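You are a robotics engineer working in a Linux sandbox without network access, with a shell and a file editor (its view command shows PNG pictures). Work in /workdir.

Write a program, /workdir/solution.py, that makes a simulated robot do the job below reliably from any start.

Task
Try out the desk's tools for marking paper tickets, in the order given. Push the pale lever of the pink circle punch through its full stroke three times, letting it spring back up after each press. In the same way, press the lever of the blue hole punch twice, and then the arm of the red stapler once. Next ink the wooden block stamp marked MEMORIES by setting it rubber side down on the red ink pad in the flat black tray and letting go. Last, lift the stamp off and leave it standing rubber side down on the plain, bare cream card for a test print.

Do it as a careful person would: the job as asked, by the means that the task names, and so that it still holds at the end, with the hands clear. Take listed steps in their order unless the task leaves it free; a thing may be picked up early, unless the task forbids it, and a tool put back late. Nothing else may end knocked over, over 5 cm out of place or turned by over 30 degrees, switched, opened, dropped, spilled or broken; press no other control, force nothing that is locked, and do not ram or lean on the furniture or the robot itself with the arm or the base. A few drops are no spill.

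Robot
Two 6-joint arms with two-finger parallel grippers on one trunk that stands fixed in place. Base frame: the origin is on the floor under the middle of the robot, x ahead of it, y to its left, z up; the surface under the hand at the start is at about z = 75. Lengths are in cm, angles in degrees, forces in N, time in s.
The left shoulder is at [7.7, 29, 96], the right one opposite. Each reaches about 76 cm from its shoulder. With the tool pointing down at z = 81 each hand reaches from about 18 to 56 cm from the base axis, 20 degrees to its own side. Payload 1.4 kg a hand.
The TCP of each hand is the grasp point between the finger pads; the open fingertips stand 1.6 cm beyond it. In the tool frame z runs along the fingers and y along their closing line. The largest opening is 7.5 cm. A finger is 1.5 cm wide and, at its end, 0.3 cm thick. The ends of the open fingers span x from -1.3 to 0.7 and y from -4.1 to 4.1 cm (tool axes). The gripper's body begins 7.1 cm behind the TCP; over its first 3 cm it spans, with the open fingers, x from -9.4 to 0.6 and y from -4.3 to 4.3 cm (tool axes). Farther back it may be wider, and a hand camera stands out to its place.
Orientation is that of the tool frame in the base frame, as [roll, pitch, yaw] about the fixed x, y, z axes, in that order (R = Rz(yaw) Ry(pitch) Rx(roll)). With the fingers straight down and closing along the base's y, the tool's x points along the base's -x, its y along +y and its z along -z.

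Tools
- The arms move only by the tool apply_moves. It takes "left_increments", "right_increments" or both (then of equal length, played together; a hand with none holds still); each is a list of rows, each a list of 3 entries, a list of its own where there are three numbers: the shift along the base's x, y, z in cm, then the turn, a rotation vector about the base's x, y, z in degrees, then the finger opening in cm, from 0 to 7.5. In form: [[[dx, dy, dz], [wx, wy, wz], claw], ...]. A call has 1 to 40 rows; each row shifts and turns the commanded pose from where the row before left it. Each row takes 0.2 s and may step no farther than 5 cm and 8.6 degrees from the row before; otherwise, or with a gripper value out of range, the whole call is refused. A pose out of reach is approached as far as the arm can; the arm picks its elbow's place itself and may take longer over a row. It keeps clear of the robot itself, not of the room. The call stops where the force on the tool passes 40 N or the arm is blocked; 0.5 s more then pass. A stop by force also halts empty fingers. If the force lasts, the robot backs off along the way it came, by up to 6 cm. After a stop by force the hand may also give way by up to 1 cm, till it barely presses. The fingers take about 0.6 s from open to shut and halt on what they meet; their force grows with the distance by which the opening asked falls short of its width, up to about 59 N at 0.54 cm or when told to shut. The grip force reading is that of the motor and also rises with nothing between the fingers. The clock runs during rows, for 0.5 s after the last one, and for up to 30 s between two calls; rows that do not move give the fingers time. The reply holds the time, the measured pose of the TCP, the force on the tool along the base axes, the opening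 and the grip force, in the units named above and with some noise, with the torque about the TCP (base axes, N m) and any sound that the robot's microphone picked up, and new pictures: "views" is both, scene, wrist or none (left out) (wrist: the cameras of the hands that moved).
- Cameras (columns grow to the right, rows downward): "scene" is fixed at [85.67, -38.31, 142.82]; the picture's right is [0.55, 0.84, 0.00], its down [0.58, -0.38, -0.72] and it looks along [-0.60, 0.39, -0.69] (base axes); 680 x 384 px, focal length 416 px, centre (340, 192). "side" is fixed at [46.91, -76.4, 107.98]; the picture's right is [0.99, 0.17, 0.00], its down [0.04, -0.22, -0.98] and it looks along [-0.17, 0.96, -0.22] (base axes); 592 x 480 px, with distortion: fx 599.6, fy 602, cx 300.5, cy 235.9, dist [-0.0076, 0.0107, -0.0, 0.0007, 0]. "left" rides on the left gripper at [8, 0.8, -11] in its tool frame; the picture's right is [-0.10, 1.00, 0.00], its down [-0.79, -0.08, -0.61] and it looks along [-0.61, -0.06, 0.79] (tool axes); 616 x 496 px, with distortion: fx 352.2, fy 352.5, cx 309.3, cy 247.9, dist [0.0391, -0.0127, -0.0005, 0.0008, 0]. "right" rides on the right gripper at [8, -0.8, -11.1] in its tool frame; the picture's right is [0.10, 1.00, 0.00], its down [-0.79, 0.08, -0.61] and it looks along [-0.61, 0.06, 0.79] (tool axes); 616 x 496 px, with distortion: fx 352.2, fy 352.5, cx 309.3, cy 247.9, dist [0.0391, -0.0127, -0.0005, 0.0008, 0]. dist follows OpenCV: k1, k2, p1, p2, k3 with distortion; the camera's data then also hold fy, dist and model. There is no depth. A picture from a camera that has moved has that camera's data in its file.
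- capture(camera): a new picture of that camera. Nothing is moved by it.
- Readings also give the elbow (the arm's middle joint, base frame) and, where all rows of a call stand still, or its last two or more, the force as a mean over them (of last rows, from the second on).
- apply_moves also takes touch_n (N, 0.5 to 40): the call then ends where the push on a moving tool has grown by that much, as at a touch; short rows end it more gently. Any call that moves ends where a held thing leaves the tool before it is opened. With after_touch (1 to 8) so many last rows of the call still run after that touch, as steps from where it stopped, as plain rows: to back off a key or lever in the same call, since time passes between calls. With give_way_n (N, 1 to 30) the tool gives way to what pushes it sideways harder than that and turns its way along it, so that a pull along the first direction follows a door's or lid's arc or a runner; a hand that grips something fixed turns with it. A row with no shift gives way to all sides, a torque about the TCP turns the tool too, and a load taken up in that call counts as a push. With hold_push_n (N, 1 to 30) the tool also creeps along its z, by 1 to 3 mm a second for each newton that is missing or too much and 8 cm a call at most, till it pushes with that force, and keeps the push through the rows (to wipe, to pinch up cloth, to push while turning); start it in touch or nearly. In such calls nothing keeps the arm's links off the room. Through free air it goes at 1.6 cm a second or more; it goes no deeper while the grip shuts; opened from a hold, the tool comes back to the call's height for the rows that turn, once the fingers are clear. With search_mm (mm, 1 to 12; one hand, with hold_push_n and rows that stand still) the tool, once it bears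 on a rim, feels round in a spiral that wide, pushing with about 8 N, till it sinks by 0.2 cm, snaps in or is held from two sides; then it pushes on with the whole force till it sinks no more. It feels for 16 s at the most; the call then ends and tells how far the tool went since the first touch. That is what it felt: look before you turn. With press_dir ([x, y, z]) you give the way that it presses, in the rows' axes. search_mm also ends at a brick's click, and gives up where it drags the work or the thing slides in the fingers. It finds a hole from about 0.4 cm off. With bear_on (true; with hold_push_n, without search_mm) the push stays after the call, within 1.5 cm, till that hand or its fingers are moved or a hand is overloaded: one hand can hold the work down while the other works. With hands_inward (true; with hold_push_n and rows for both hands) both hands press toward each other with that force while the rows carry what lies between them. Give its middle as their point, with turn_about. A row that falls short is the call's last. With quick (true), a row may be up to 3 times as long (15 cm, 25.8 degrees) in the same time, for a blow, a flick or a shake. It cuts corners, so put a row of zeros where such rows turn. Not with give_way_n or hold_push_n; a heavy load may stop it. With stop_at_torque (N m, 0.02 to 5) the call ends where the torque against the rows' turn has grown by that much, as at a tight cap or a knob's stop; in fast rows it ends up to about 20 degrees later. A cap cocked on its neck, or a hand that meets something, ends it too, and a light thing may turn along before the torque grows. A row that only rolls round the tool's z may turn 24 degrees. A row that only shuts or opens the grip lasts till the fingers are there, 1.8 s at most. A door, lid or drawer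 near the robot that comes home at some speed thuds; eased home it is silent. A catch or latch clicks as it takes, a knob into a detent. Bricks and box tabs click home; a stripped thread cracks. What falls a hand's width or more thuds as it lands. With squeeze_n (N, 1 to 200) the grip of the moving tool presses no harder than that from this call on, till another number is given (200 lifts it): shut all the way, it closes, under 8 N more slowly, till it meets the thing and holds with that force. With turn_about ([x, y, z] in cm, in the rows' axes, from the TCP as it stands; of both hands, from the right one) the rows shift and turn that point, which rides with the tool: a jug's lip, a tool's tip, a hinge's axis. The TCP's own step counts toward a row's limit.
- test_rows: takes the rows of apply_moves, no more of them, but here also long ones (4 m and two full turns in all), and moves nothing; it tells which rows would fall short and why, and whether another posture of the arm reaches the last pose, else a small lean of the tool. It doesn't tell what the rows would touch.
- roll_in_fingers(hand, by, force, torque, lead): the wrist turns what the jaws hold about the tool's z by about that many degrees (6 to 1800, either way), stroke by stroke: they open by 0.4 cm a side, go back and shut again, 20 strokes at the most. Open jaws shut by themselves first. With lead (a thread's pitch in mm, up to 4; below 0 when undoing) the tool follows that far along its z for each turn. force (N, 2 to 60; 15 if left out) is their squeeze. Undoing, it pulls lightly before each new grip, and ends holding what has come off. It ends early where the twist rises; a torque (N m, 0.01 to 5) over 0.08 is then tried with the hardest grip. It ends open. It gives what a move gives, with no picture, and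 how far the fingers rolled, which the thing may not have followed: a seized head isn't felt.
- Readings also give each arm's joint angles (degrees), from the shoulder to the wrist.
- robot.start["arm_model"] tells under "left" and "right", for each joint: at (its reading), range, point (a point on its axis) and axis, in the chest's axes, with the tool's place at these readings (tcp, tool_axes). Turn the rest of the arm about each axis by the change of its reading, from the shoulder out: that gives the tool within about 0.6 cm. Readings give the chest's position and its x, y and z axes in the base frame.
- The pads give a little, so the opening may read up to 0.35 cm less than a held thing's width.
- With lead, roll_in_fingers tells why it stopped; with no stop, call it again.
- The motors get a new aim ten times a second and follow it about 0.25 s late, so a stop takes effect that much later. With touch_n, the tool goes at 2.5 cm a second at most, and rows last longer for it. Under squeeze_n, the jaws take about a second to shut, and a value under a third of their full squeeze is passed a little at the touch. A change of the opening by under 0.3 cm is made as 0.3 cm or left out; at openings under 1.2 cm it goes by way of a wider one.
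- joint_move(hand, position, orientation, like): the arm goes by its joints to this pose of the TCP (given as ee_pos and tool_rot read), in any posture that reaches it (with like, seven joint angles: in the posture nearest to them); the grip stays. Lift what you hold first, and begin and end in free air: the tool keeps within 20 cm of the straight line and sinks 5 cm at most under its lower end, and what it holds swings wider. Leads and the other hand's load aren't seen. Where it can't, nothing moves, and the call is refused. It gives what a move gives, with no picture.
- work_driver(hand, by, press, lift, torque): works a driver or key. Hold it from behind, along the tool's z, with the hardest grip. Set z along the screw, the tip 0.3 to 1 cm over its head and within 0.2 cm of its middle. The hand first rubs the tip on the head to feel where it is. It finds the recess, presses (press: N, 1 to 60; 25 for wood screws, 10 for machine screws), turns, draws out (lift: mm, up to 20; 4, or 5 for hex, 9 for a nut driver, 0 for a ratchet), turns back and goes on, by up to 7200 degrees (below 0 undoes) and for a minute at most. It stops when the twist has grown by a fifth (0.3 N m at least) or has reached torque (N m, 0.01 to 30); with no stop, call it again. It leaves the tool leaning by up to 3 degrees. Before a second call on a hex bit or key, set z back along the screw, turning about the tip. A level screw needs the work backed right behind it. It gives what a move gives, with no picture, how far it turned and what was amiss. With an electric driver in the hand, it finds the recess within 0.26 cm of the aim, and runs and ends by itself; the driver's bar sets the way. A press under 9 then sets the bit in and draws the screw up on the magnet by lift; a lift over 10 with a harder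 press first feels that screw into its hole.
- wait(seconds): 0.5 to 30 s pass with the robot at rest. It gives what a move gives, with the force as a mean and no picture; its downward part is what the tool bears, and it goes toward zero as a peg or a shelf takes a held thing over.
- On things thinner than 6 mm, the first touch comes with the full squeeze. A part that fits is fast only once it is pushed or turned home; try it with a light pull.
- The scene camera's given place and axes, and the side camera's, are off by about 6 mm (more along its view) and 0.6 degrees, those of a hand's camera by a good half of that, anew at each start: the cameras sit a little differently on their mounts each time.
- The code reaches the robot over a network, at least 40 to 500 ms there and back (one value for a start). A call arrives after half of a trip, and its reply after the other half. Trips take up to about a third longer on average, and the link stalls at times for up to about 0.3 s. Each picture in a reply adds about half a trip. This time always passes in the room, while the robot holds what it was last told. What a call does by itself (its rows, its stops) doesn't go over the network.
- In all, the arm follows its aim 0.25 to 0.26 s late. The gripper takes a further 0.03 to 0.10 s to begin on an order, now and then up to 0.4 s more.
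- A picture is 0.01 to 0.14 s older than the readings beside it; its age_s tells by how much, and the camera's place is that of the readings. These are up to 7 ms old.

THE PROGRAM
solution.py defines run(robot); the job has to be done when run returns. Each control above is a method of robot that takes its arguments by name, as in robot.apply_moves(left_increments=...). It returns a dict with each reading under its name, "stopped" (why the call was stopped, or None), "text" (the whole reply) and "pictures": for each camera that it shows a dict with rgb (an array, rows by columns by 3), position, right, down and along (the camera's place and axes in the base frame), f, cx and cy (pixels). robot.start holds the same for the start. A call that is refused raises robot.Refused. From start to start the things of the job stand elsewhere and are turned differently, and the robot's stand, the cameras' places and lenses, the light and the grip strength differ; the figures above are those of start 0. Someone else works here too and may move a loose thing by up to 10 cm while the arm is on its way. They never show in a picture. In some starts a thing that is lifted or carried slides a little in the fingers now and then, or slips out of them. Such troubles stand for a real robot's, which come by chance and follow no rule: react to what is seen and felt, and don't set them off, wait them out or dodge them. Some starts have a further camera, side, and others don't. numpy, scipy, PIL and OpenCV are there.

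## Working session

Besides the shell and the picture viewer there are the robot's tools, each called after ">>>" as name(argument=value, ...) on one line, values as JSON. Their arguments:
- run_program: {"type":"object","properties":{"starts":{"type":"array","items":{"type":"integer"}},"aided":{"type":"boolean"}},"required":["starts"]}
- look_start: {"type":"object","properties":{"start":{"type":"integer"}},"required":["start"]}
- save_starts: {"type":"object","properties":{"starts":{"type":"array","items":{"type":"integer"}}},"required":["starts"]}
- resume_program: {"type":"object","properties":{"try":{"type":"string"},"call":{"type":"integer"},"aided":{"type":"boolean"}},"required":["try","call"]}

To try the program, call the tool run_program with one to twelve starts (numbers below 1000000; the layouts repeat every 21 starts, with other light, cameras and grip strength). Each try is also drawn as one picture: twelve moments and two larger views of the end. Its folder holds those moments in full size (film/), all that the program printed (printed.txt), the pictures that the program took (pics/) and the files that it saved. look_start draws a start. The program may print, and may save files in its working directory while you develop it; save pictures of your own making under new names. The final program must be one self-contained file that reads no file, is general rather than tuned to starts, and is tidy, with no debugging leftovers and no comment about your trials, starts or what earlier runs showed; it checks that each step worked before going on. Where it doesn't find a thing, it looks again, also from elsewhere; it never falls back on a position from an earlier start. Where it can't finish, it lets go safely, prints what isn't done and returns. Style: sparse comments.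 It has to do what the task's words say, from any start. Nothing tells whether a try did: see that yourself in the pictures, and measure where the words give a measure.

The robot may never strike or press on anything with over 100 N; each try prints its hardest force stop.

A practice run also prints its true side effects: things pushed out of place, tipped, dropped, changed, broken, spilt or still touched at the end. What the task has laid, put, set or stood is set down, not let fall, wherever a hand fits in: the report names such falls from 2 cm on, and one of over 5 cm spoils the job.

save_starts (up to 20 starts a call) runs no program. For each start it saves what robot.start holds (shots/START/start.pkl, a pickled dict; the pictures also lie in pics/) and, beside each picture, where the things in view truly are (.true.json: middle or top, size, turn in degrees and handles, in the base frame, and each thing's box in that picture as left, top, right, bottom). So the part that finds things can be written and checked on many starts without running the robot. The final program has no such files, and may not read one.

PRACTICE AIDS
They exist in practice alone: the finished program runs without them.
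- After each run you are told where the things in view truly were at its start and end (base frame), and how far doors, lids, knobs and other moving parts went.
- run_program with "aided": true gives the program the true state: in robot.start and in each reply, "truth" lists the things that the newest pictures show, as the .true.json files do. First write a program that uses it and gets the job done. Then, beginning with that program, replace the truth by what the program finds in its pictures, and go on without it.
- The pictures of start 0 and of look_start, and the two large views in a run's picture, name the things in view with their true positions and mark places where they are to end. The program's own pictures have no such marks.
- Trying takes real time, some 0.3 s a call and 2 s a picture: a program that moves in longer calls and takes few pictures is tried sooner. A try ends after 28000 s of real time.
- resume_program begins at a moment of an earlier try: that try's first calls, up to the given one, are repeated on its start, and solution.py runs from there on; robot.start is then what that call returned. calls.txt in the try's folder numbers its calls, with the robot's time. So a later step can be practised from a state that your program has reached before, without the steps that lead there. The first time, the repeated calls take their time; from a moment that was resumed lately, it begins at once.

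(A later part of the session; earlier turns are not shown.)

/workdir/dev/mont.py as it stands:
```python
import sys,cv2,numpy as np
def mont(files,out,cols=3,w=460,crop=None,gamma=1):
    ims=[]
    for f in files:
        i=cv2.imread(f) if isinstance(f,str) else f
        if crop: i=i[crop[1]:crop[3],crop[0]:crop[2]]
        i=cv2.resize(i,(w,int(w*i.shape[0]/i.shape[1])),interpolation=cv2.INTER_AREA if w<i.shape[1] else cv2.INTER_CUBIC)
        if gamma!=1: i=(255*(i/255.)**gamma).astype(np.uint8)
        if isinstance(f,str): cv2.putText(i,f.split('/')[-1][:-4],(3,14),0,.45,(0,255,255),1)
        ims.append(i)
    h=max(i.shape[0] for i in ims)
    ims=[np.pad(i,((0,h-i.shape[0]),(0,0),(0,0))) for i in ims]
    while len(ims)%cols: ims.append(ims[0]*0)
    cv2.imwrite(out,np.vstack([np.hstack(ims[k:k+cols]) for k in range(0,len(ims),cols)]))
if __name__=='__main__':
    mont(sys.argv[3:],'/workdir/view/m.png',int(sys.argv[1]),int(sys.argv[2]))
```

```bash
cd /workdir; sed -n 880,1387p solution.py
```

```text
class Job:
    def __init__(self, robot):
        self.robot = robot
        self.arms = [Arm(robot, side) for side in ("left", "right")]
        self.things = {}
        self.missed = {shape: [] for shape in THINGS}
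        self.spots = {target: spots_on(target) for target in (INK_PAD, CARD)}
        self.strokes = dict.fromkeys(LEVERS, 0)
        self.regrips = self.fumbles = 0

    def obstacles(self, *but):
        return [thing for shape, thing in self.things.items() if shape not in but]

    def other(self, arm):
        return self.arms[arm is self.arms[0]]

    @property
    def holder(self):
        return next((arm for arm in self.arms if arm.grip), None)

    def park(self, arm):
        heading = 40 * np.sign(arm.points[0, 1])
        place = arm.points[0] * [1, 1, 0] + yawed(heading) @ [23, 0, 97]
        if np.linalg.norm(place - arm.place) > 4:
            arm.travel(place, pointing(heading, 0), self.obstacles(), 2.0)

    # Looking

    def views(self):
        """Pictures of the desk from the fixed cameras, then from one place after the other."""
        for camera in ("scene", "side"):
            if camera == "scene" or camera in self.robot.start["pictures"]:
                yield View(self.robot.capture(camera=camera)["pictures"][camera])
        for arm in sorted(self.arms, key=lambda arm: arm is self.holder):
            self.park(self.other(arm))
            inward = -np.sign(arm.points[0, 1])
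            for x, y, heading in ((24, 0, 0), (28, 20, 0), (34, 18, -70), (32, -8, 70)):
                place = arm.points[0] * [1, 1, 0] + [x, y * inward, 96]
                arm.travel(place, pointing(heading * inward, 0), self.obstacles(), 2.0)
                yield arm.view_past_load()

    def seek(self, shape, view):
        """The best fit of a thing anywhere in the view; the stamp may have fallen over, or be on the pad."""
        view = view.without(self.obstacles(shape, INK_PAD, CARD))
        ways = [shape, *FALLEN_STAMPS] if shape is STAMP else [shape]
        fit = best_of(search(way, view) for way in ways)
        if shape is STAMP and INK_PAD in self.things:
            raised = best_of(search(way, view, top_of(self.things[INK_PAD])) for way in ways)
            fit = raised if raised and self.under(raised) is INK_PAD else fit
        if fit:
            fit.shape = shape
        return fit

    def survey(self, shapes):
        """Looks for things in one view after the other, till it is sure of them all."""
        scores = dict.fromkeys(shapes, LIKELY)
        for view in self.views():
            for shape in shapes:
                fit = scores[shape] < SURE and self.seek(shape, view)
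                if fit and any(np.linalg.norm(fit.place - place) < 4 for place in self.missed[shape]):
                    fit.score -= 0.25
                if fit and fit.score > scores[shape]:
                    self.things[shape], scores[shape] = fit, fit.score
            if min(scores.values()) >= SURE:
                break

    def find(self, shape):
        if shape not in self.things:
            self.survey([shape])
        if shape not in self.things:
            raise Mishap(f"the {shape.name} is nowhere to be seen")
        return self.things[shape]

    def forget(self, shape):
        """Drops what may have been a false sighting, so that the thing is looked for anew."""
        self.missed[shape].append(self.things.pop(shape).place)

    def under(self, stamp):
        """The pad or the card, if the stamp is on it."""
        for shape in {INK_PAD, CARD} & set(self.things):
            ground = self.things[shape]
            if abs(stamp.level - top_of(ground)) < 0.5 and rim_left(shape, ground.local(stamp.middle), 0) > -1.5:
                return shape
        return None

    def locate(self, guess, view, doubt):
        """Fits a thing at or near its guessed pose, else anywhere."""
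        shape, fit = guess.shape, follow(guess, view, doubt)
        if fit.score < 0.7 or shape is STAMP and doubt is RESTING and fit.score < 0.92:
            fit = best_of([fit, self.seek(shape, view)])
        if fit.score < LIKELY:
            self.forget(shape)
            raise Mishap(f"the {shape.name} is not where it was")
        if shape.period == 180 and fit.axes[:, 0] @ guess.axes[:, 0] < 0:
            fit.axes = fit.reversed().axes
        return fit

    def footing(self, stamp, view):
        """A fit of the pad or the card, if the stamp is on it and enough of it shows."""
        shape = self.under(stamp)
        if not shape:
            return None
        ground = self.things[shape]
        fit = follow(Thing(shape.topped(ground.local(stamp.at(STAMP.points))), *ground.pose), view)
        fit.shape = shape
        return fit if fit.score > SURE else None

    def sight(self, arm, shape):
        """Looks from the hand at a thing, to learn how the two lie; tells how far off that was."""
        thing = self.things[shape]
        before, view = thing.local(arm.place), arm.view_past_load()
        if arm.grip and view.shows(thing) < 0.2:
            return 0.0
        # The stamp alone shows little of the hand's tilt; seen end on, little of its own turn or range.
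        grazing = shape is STAMP and view.elevation(thing) < 28
        fit = shape is STAMP and self.footing(thing, view)
        if not fit:
            view.doubt[:3] /= 2 if shape is STAMP else 1
            fit = self.locate(thing, view, UNTURNED if grazing else RESTING)
        ground, known = fit.shape, self.things[fit.shape]
        arm.correct(view, fit.error)
        # A small misfit is the fixed camera's error, which all things share.
        shift = fit.place - known.place
        moved = np.linalg.norm(shift) > (1.7 if ground is STAMP else 3.5)
        carried = Thing(STAMP, *fit.world(*known.own(*thing.pose)))
        for other in () if moved else self.things.values():
            other.place = other.place + shift
        self.things[ground] = fit
        if ground is not shape:
            self.things[STAMP] = self.locate(carried, view, FIXED if grazing else RESTING)
        found = self.things[shape]
        if np.linalg.norm(found.place - thing.place) > 3.5 or angle_between(found.axes, thing.axes) > 35:
            raise Mishap(f"the {shape.name} has been moved")
        return np.linalg.norm(found.local(arm.place) - before)

    def look_from_afar(self, arm, shape, axes):
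        self.park(self.other(arm))
        arm.travel(*arm.lookout(self.find(shape), axes, self.obstacles()), self.obstacles(), 1.0)
        self.sight(arm, shape)

    def close_in(self, arm, shape, goal):
        """Brings the hand just above the pose that goal() gives, till a look from there agrees."""
        for _ in range(3):
            arm.travel(*arm.raised(*goal(), 3.5), self.obstacles(), 0.5)
            if self.sight(arm, shape) < 1.0:
                return
        raise Mishap(f"the hand does not come to rest over the {shape.name}")

    # Levers

    def plan_press(self, thing):
        plans = []
        spot, stroke, _ = LEVERS[thing.shape]
        swing, tilt = combinations(np.arange(-40, 41, 10), np.arange(0, 36, 5))
        for arm in self.arms:
            axes = pointing(arm.bearing(thing.at(spot)) + swing, tilt)
            places = thing.at(spot) - FINGERTIP * axes[:, :, 2]
            room = np.min([arm.leeway(places + 4 * UP, axes), arm.leeway(places - 11 * UP, axes),
                           arm.clearance(places - stroke * UP, axes, self.obstacles(thing.shape), 0.0)], axis=0)
            far = np.linalg.norm(thing.at(spot) - arm.points[0])
            marks = np.minimum(room, 3) - 0.03 * np.abs(tilt - 10) - 0.01 * np.abs(swing) - 0.02 * far
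            best = np.argmax(marks)
            plans.append((marks[best], room[best], arm, axes[best]))
        _, room, arm, axes = max(plans, key=lambda plan: plan[0])
        if room < 0:
            self.forget(thing.shape)
            raise Mishap(f"the {thing.shape.name} is out of reach")
        return arm, axes

    def press(self, shape, times):
        """Works a lever through its full stroke, letting it spring back each time."""
        spot, stroke, force = LEVERS[shape]
        arm, axes = self.plan_press(self.find(shape))

        def touch():
            return self.things[shape].at(spot) - FINGERTIP * axes[:, 2], axes

        arm.set_fingers(0.0)
        self.look_from_afar(arm, shape, axes)
        while self.strokes[shape] < times:
            self.close_in(arm, shape, touch)
            arm.steer(*arm.raised(*touch(), 1.2), within=0.2, slack=0.5)
            if not self.stroke(arm, touch()[0][2] - stroke, force):
                raise Mishap(f"the {shape.name} did not go through its stroke")
            self.strokes[shape] += 1
            arm.steer(*arm.raised(*touch(), 3.5), within=0.8)

    def stroke(self, arm, home, force):
        """Pushes down till the lever lies firm, and lets go; tells whether that was at the stroke's end."""
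        start, inward = arm.place, -yawed(arm.bearing(arm.place))[:, 0]
        back, firm = [], 0
        while len(back) < 17 and arm.place[2] > home - 1.2 and arm.push < force + 6:
            height, push = arm.place[2], arm.push
            depth = 1.0 if push < 13 else 0.7
            # Aimed straight down, the loaded joints would thrust the fingertips outward.
            step = depth * (0.025 * push * inward - UP)
            try:
                arm.shift(step, pace=0.5 if height > home + 1.3 else 0.15)
            except Mishap:
                # As the paper gives way, the lever may strike its stop hard enough to halt the arm.
                return push > 12 and abs(height - home) < 1.2
            back.insert(0, -step)
            firm = firm + 1 if height - arm.place[2] < 0.12 * depth else 0
            if firm >= 2 and arm.push > force or np.linalg.norm((arm.place - start)[:2]) > 2.5:
                break
        sunk, push = home - arm.place[2], arm.push
        arm.shift(*back)
        return abs(sunk) < 1.0 and (push > force or firm >= 2)

    # Planning for the stamp

    def hazard(self, arm, places, axes, opening):
        """The cost of too little reach or room for the hand at these poses."""
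        cost = 4 * risk(arm.leeway(places, axes))
        within = np.flatnonzero(cost < 5)
        gaps = np.full(len(cost), -5.0)
        for part in np.array_split(within, len(within) // 2000 + 1):
            gaps[part] = arm.clearance(places[part], axes[part], self.obstacles(STAMP, INK_PAD, CARD), opening)
        return cost + 2.5 * risk(gaps)

    def best_spot(self, arm, target, grip):
        """The cost of setting the stamp down with this grip, and its pose in the target's frame."""
        places, yaws, cost = self.spots[target]
        poses = hand_at(*self.things[target].world(places, yawed(yaws)), grip)
        cost = cost + self.hazard(arm, *poses, width_at(grip) + 1)
        best = np.argmin(cost)
        return cost[best] + 0.04 * askew(grip) + risk(7 - askew(grip) / 5), (places[best], yawed(yaws[best]))

    def handing_cost(self, arm, target, grip):
        taking = taking_grip(grip)
        if not taking:
            return np.inf
        return HANDING_COST + self.fumbles + self.best_spot(self.other(arm), target, taking)[0]

    def plan_grip(self, arms, stamp, target):
        """The cost, arm, stamp's frame and grip that best suit where the stamp is and where it is to go."""
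        best = 9.0, None, None, None
        for arm, (grip, cost) in itertools.product(arms, grips(stamp)):
            ways = stamp, stamp.reversed()
            places, axes = map(np.array, zip(*(way.world(*grip) for way in ways)))
            hazards = self.hazard(arm, places, axes, width_at(grip) + 1.5)
            cost += hazards.min()
            if cost < best[0]:
                short = grip[0] + [0.5, 0, 0], grip[1]
                cost += min(self.best_spot(arm, target, grip)[0], self.handing_cost(arm, target, short),
                            REGRIP_COST + self.regrips + askew(grip) / 50)
            if cost < best[0]:
                best = cost, arm, ways[np.argmin(hazards)], grip
        return best

    def choose_grip(self, arms, target):
        _, arm, way, grip = self.plan_grip(arms, self.things[STAMP], target)
        if not arm:
            self.forget(STAMP)
            raise Mishap(f"no hand can take the stamp to the {target.name}")
        self.things[STAMP] = way
        return arm, grip

    def look_ahead(self):
        """Makes those spots on the pad dear from which it is hard to get the stamp to the card."""
        self.find(CARD)
        pad = self.find(INK_PAD)
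        places, yaws, cost = spots_on(INK_PAD)
        for yaw in np.unique(yaws % 180):
            stamp = Thing(STAMP, *pad.world(places[0] * UP, yawed(yaw)))
            cost[yaws % 180 == yaw] += min(self.plan_grip(self.arms, stamp, CARD)[0], 2.5)
        self.spots[INK_PAD] = places, yaws, cost - cost.min()

    def widest(self, arm, place, axes, width):
        """The widest opening that keeps the fingers clear of what stands round the stamp."""
        openings = np.linspace(WIDE, width + 1.2, 6)
        gaps = [arm.clearance(place[None], axes[None], self.obstacles(STAMP, INK_PAD, CARD), opening)[0]
                for opening in openings]
        return openings[np.argmin(risk(np.array(gaps)) + risk((openings - width) / 2))]

    # Moving the stamp

    def close_on(self, arm, grip):
        opening = arm.opening
        try:
            arm.set_fingers(0.0)
            if abs(arm.width - width_at(grip) + 0.1) > 0.5:
                raise Mishap("the fingers missed the stamp")
        except Mishap:
            arm.set_fingers(opening)
            raise
        arm.grip = grip
        self.things.pop(STAMP)

    def check_hold(self, arm):
        """Looks at how the stamp sits in the fingers; tells how far it has slid."""
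        view, before, held = arm.view(EXACT), arm.grip, arm.held
        fit = track(held, view, GRIPPED, arm.axes, reach=1.2)
        if view.elevation(held) < 12:
            # From so low down, the stamp shows too little of its range.
            ray = held.middle - view.place
            fit.place -= ray * (ray @ (fit.middle - held.middle)) / (ray @ ray)
        if fit.score > LIKELY:
            arm.grip = fit.own(*arm.pose)
        return np.linalg.norm(arm.grip[0] - before[0]) + 0.1 * angle_between(arm.grip[1], before[1])

    def pick(self, target):
        self.find(STAMP)
        arm, grip = self.choose_grip(self.arms, target)
        arm.set_fingers(WIDE)
        self.look_from_afar(arm, STAMP, self.things[STAMP].world(*grip)[1])
        arm, grip = self.choose_grip([arm], target)

        def grasp():
            return self.things[STAMP].world(*grip)

        arm.set_fingers(self.widest(arm, *grasp(), width_at(grip)))
        self.close_in(arm, STAMP, grasp)
        arm.steer(*arm.raised(*grasp(), 2.2), slack=0.6)
        arm.steer(*grasp(), pace=0.7, touch=TOUCH)
        if arm.push > TOUCH:
            if arm.place[2] > grasp()[0][2] + 1.2:
                raise Mishap("the fingers came down on something")
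            arm.steer(arm.place + 0.5 * UP, arm.axes)
        self.close_on(arm, grip)
        arm.rise(3.0)
        return arm

    def plan_meeting(self, giver, taker):
        """A pose for the stamp that is low over the desk and that both hands reach with ease."""
        x, y, lift, yaw = combinations(np.arange(28, 62, 3), np.arange(-15, 16, 3), (4, 7, 10), np.arange(0, 360, 15))
        places, axes = np.c_[x, y, DESK + lift], yawed(yaw)
        hands = [(arm, *hand_at(places, axes, grip, (0, 90)))
                 for arm, grip in ((giver, giver.grip), (taker, taking_grip(giver.grip)), (taker, WATCHING))]
        cost = 0.02 * lift + 0.002 * np.abs(wrapped(yaw + 90 * np.sign(giver.points[0, 1])))
        for (arm, spots, turns), back in itertools.product(hands, (0, 5)):
            cost = cost + 20 * risk(arm.leeway(spots - back * turns[:, :, 2], turns) / 1.5)
        good = np.argsort(cost)[:1500]
        for arm, spots, turns in hands:
            cost[good] += 20 * risk(arm.clearance(spots[good], turns[good], self.obstacles(), WIDE, arm.grip))
        best = good[np.argmin(cost[good])]
        return places[best], axes[best]

    def hand_over(self, giver):
        taker = self.other(giver)
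        meeting = self.plan_meeting(giver, taker)
        taker.set_fingers(WIDE)
        taker.travel(*hand_at(*meeting, WATCHING), self.obstacles(), 1.0)
        giver.travel(*hand_at(*meeting, giver.grip, (0, 90)), self.obstacles(), 0.7)
        try:
            self.take(taker, giver)
            giver.grip = None
            giver.set_fingers(WIDE)
        finally:
            self.things.pop(STAMP, None)
            empty = self.other(self.holder or giver)
            empty.steer(empty.place - 6 * empty.axes[:, 2], empty.axes, within=1.0)
        return taker

    def take(self, taker, giver):
        """Shuts the free hand on the end of the stamp that the other holds out."""
        self.check_hold(giver)
        self.things[STAMP] = giver.held
        stamp = self.sight_held(taker, GRIPPED * [1, 1, 1, 2, 20, 1], giver.held.axes)
        # Both wrists sag, so the hands are nearer to each other by their readings than in truth.
        pitch = max(stamp.axes[2, 0] - giver.held.axes[2, 0], 0.15)
        grip = taking_grip((giver.grip[0], turn([0, pitch, 0]) @ giver.grip[1]))
        if not grip:
            raise Mishap("the stamp has slid in the fingers")
        place, axes = stamp.world(*grip)
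        taker.steer(place - 3.5 * axes[:, 2], axes, within=0.4)
        taker.steer(*self.sight_held(taker, UNTURNED / 20, LEVEL).world(*grip), pace=0.7)
        self.close_on(taker, grip)

    def sight_held(self, taker, doubt, frame):
        view = taker.view((0.02, 0.5))
        fit = self.things[STAMP] = track(self.things[STAMP], view, doubt, frame)
        if fit.score < LIKELY:
            raise Mishap("the stamp is not to be seen in the other hand")
        taker.correct(view, fit.error)
        return fit

    def put(self, arm, target):
        def goal():
            return hand_at(*self.things[target].world(*spot), arm.grip)

        spot = self.best_spot(arm, target, arm.grip)[1]
        self.look_from_afar(arm, target, goal()[1])
        spot = self.best_spot(arm, target, arm.grip)[1]
        self.close_in(arm, target, goal)
        if self.check_hold(arm) > 1.2:
            raise Mishap("the stamp has slid in the fingers")
        arm.steer(*arm.raised(*goal(), 1.5), within=0.25, slack=0.5)
        self.set_down(arm, goal()[0][2])
        self.let_go(arm, top_of(self.things[target]))

    def set_down(self, arm, height):
        """Lowers the stamp till it bears, then takes the push off again."""
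        start = arm.place[2]
        for steps in range(1, 22):
            before = arm.place[2]
            arm.shift(-0.4 * UP)
            above, halted = arm.place[2] - height, before - arm.place[2] < 0.15
            if halted and (arm.push > 3.8 and above < 0.5 or arm.push > 6 and above < 1.5):
                arm.shift((0.4 * steps - 0.2 - (start - arm.place[2])) * UP)
                return
            if arm.push > 8 or above < -3:
                break
        raise Mishap("the stamp did not come to rest where it should")

    def let_go(self, arm, level):
        stamp, width = arm.held, width_at(arm.grip)
        if stamp.upright:
            self.things[STAMP] = Thing(STAMP, np.r_[stamp.middle[:2], level], yawed(stamp.yaw))
        arm.grip = None
        arm.set_fingers(self.widest(arm, *arm.pose, width))
        arm.rise(5.0)

    def stand_stamp(self, target):
        """Stands the stamp on the pad or the card, lets go, and looks whether it stands there."""
        self.find(target)
        if target is INK_PAD:
            self.look_ahead()
        arm = self.holder or self.pick(target)
        self.check_hold(arm)
        handing, direct = self.handing_cost(arm, target, arm.grip), self.best_spot(arm, target, arm.grip)[0]
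        if min(handing, direct) > REGRIP_COST + self.regrips:
            self.regrips += 1
            self.put_back(arm)
            raise Mishap("the stamp needs a new grip")
        if handing < direct:
            self.fumbles += 1
            arm = self.hand_over(arm)
            self.fumbles -= 1
            self.check_hold(arm)
        self.put(arm, target)
        self.look_from_afar(arm, STAMP, arm.axes)
        stamp, ground = self.things[STAMP], self.things[target]
        rim = rim_left(target, ground.local(stamp.place), stamp.yaw - ground.yaw)
        if not stamp.upright or rim < (0 if target is CARD else -0.4):
            raise Mishap(f"the stamp does not stand wholly on the {target.name}")

    def make_print(self):
        """Takes the stamp to the card, by way of the pad if it has been anywhere else since."""
        if not self.holder and not (self.find(STAMP).upright and self.under(self.things[STAMP])):
            self.stand_stamp(INK_PAD)
        self.stand_stamp(CARD)

    def put_back(self, arm):
        """Stands the stamp on the pad, or else on a bare part of the desk."""
        if INK_PAD in self.things and self.best_spot(arm, INK_PAD, arm.grip)[0] < 4:
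            return self.put(arm, INK_PAD)
        self.park(self.other(arm))
        bare = desk_plan()[::4, ::4][bare_desk(next(self.views()), 21)[::4, ::4] > 0]
        if not len(bare):
            raise Mishap("no bare part of the desk is to be seen")
        yaws = np.arange(0, 360, 15)
        places, axes = hand_at(np.repeat(bare, len(yaws), 0), yawed(np.tile(yaws, len(bare))), arm.grip)
        # The next grip may need the hand to lean another way.
        cost = self.hazard(arm, places, axes, WIDE) + 0.02 * np.abs(np.linalg.norm(places - arm.points[0], axis=1) - 36)
        best = np.argmin(cost)
        arm.travel(*arm.raised(places[best], axes[best], 2.0), self.obstacles(), 0.7)
        self.set_down(arm, places[best, 2])
        self.let_go(arm, DESK)

    # Putting it together

    def draw_back(self):
        """Lifts both hands clear, and parks those that are empty."""
        for arm in self.arms:
            try:
                if arm.place[2] < DESK + 10:
                    arm.rise(4.0)
                if not arm.grip:
                    self.park(arm)
            except Mishap as why:
                print(f"Also, {why}.")

    def attempt(self, action, *args):
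        for _ in range(8):
            try:
                return action(*args)
            except Mishap as why:
                print(f"Trying again: {why}.")
                self.draw_back()
        return action(*args)

    def work(self):
        steps = [
            ("three strokes of the circle punch", self.press, CIRCLE_PUNCH, 3),
            ("two strokes of the hole punch", self.press, HOLE_PUNCH, 2),
            ("one stroke of the stapler", self.press, STAPLER, 1),
            ("inking the stamp", self.stand_stamp, INK_PAD),
            ("standing the stamp on the card", self.make_print),
        ]
        try:
            self.survey(THINGS)
            while steps:
                self.attempt(*steps[0][1:])
                steps.pop(0)
        except Mishap as why:
            print(f"Stopped: {why}. Not done: {', '.join(step[0] for step in steps)}.")
        try:
            if self.holder:
                self.put_back(self.holder)
        except Mishap as why:
            print(f"The stamp could not be put down: {why}.")
        self.draw_back()


def run(robot):
    Job(robot).work()
```

```bash
cd /workdir/dev; P=../runs/038_start500012/pics; python mont.py 3 520 $P/199_left.png $P/201_right.png $P/204_right.png $P/217_left.png $P/225_left.png $P/227_right.png $P/230_right.png $P/237_right.png $P/269_right.png; ls view/m.png ../view/m.png 2>/dev/null; cd ..; for d in runs/03[78]_start5000*; do echo -n "$d: "; cat $d/printed.txt | tr '\n' ' '; echo; done; grep -h -i -E "stop|force" runs/038_start500013/calls.txt | head
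```

```text
../view/m.png
runs/037_start500001: 
runs/037_start500002: Trying again: the stamp has been moved. 
runs/037_start500003: 
runs/037_start500004: 
runs/037_start500005: Trying again: the stamp has been moved. 
runs/037_start500006: 
runs/037_start500007: 
runs/037_start500008: 
runs/037_start500009: 
runs/037_start500010: 
runs/037_start500011: Trying again: the stamp has been moved. 
runs/038_start500012: Trying again: the fingers missed the stamp. 
runs/038_start500013: 
runs/038_start500014: 
runs/038_start500015: Trying again: the stamp has been moved. 
runs/038_start500016: 
runs/038_start500017: 
runs/038_start500018: 
runs/038_start500019: 
runs/038_start500020: 
runs/038_start500021: 
```

View /workdir/view/m.png

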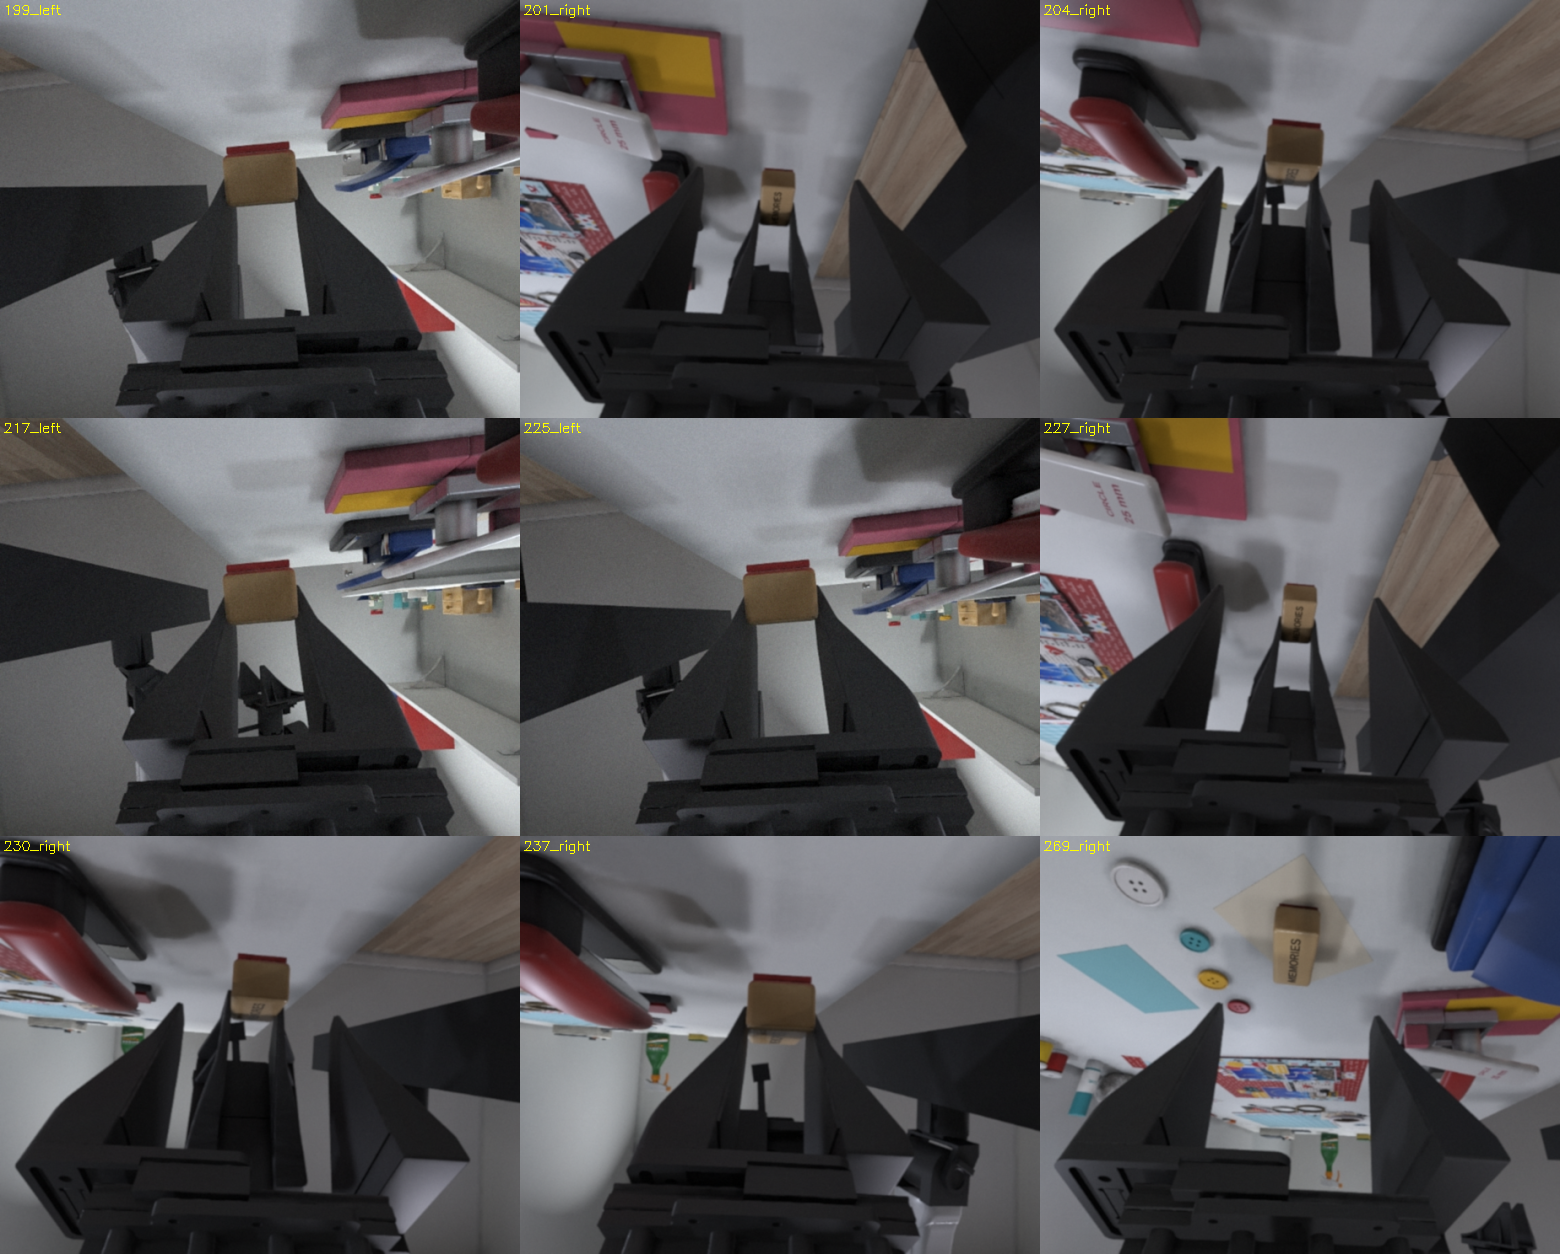

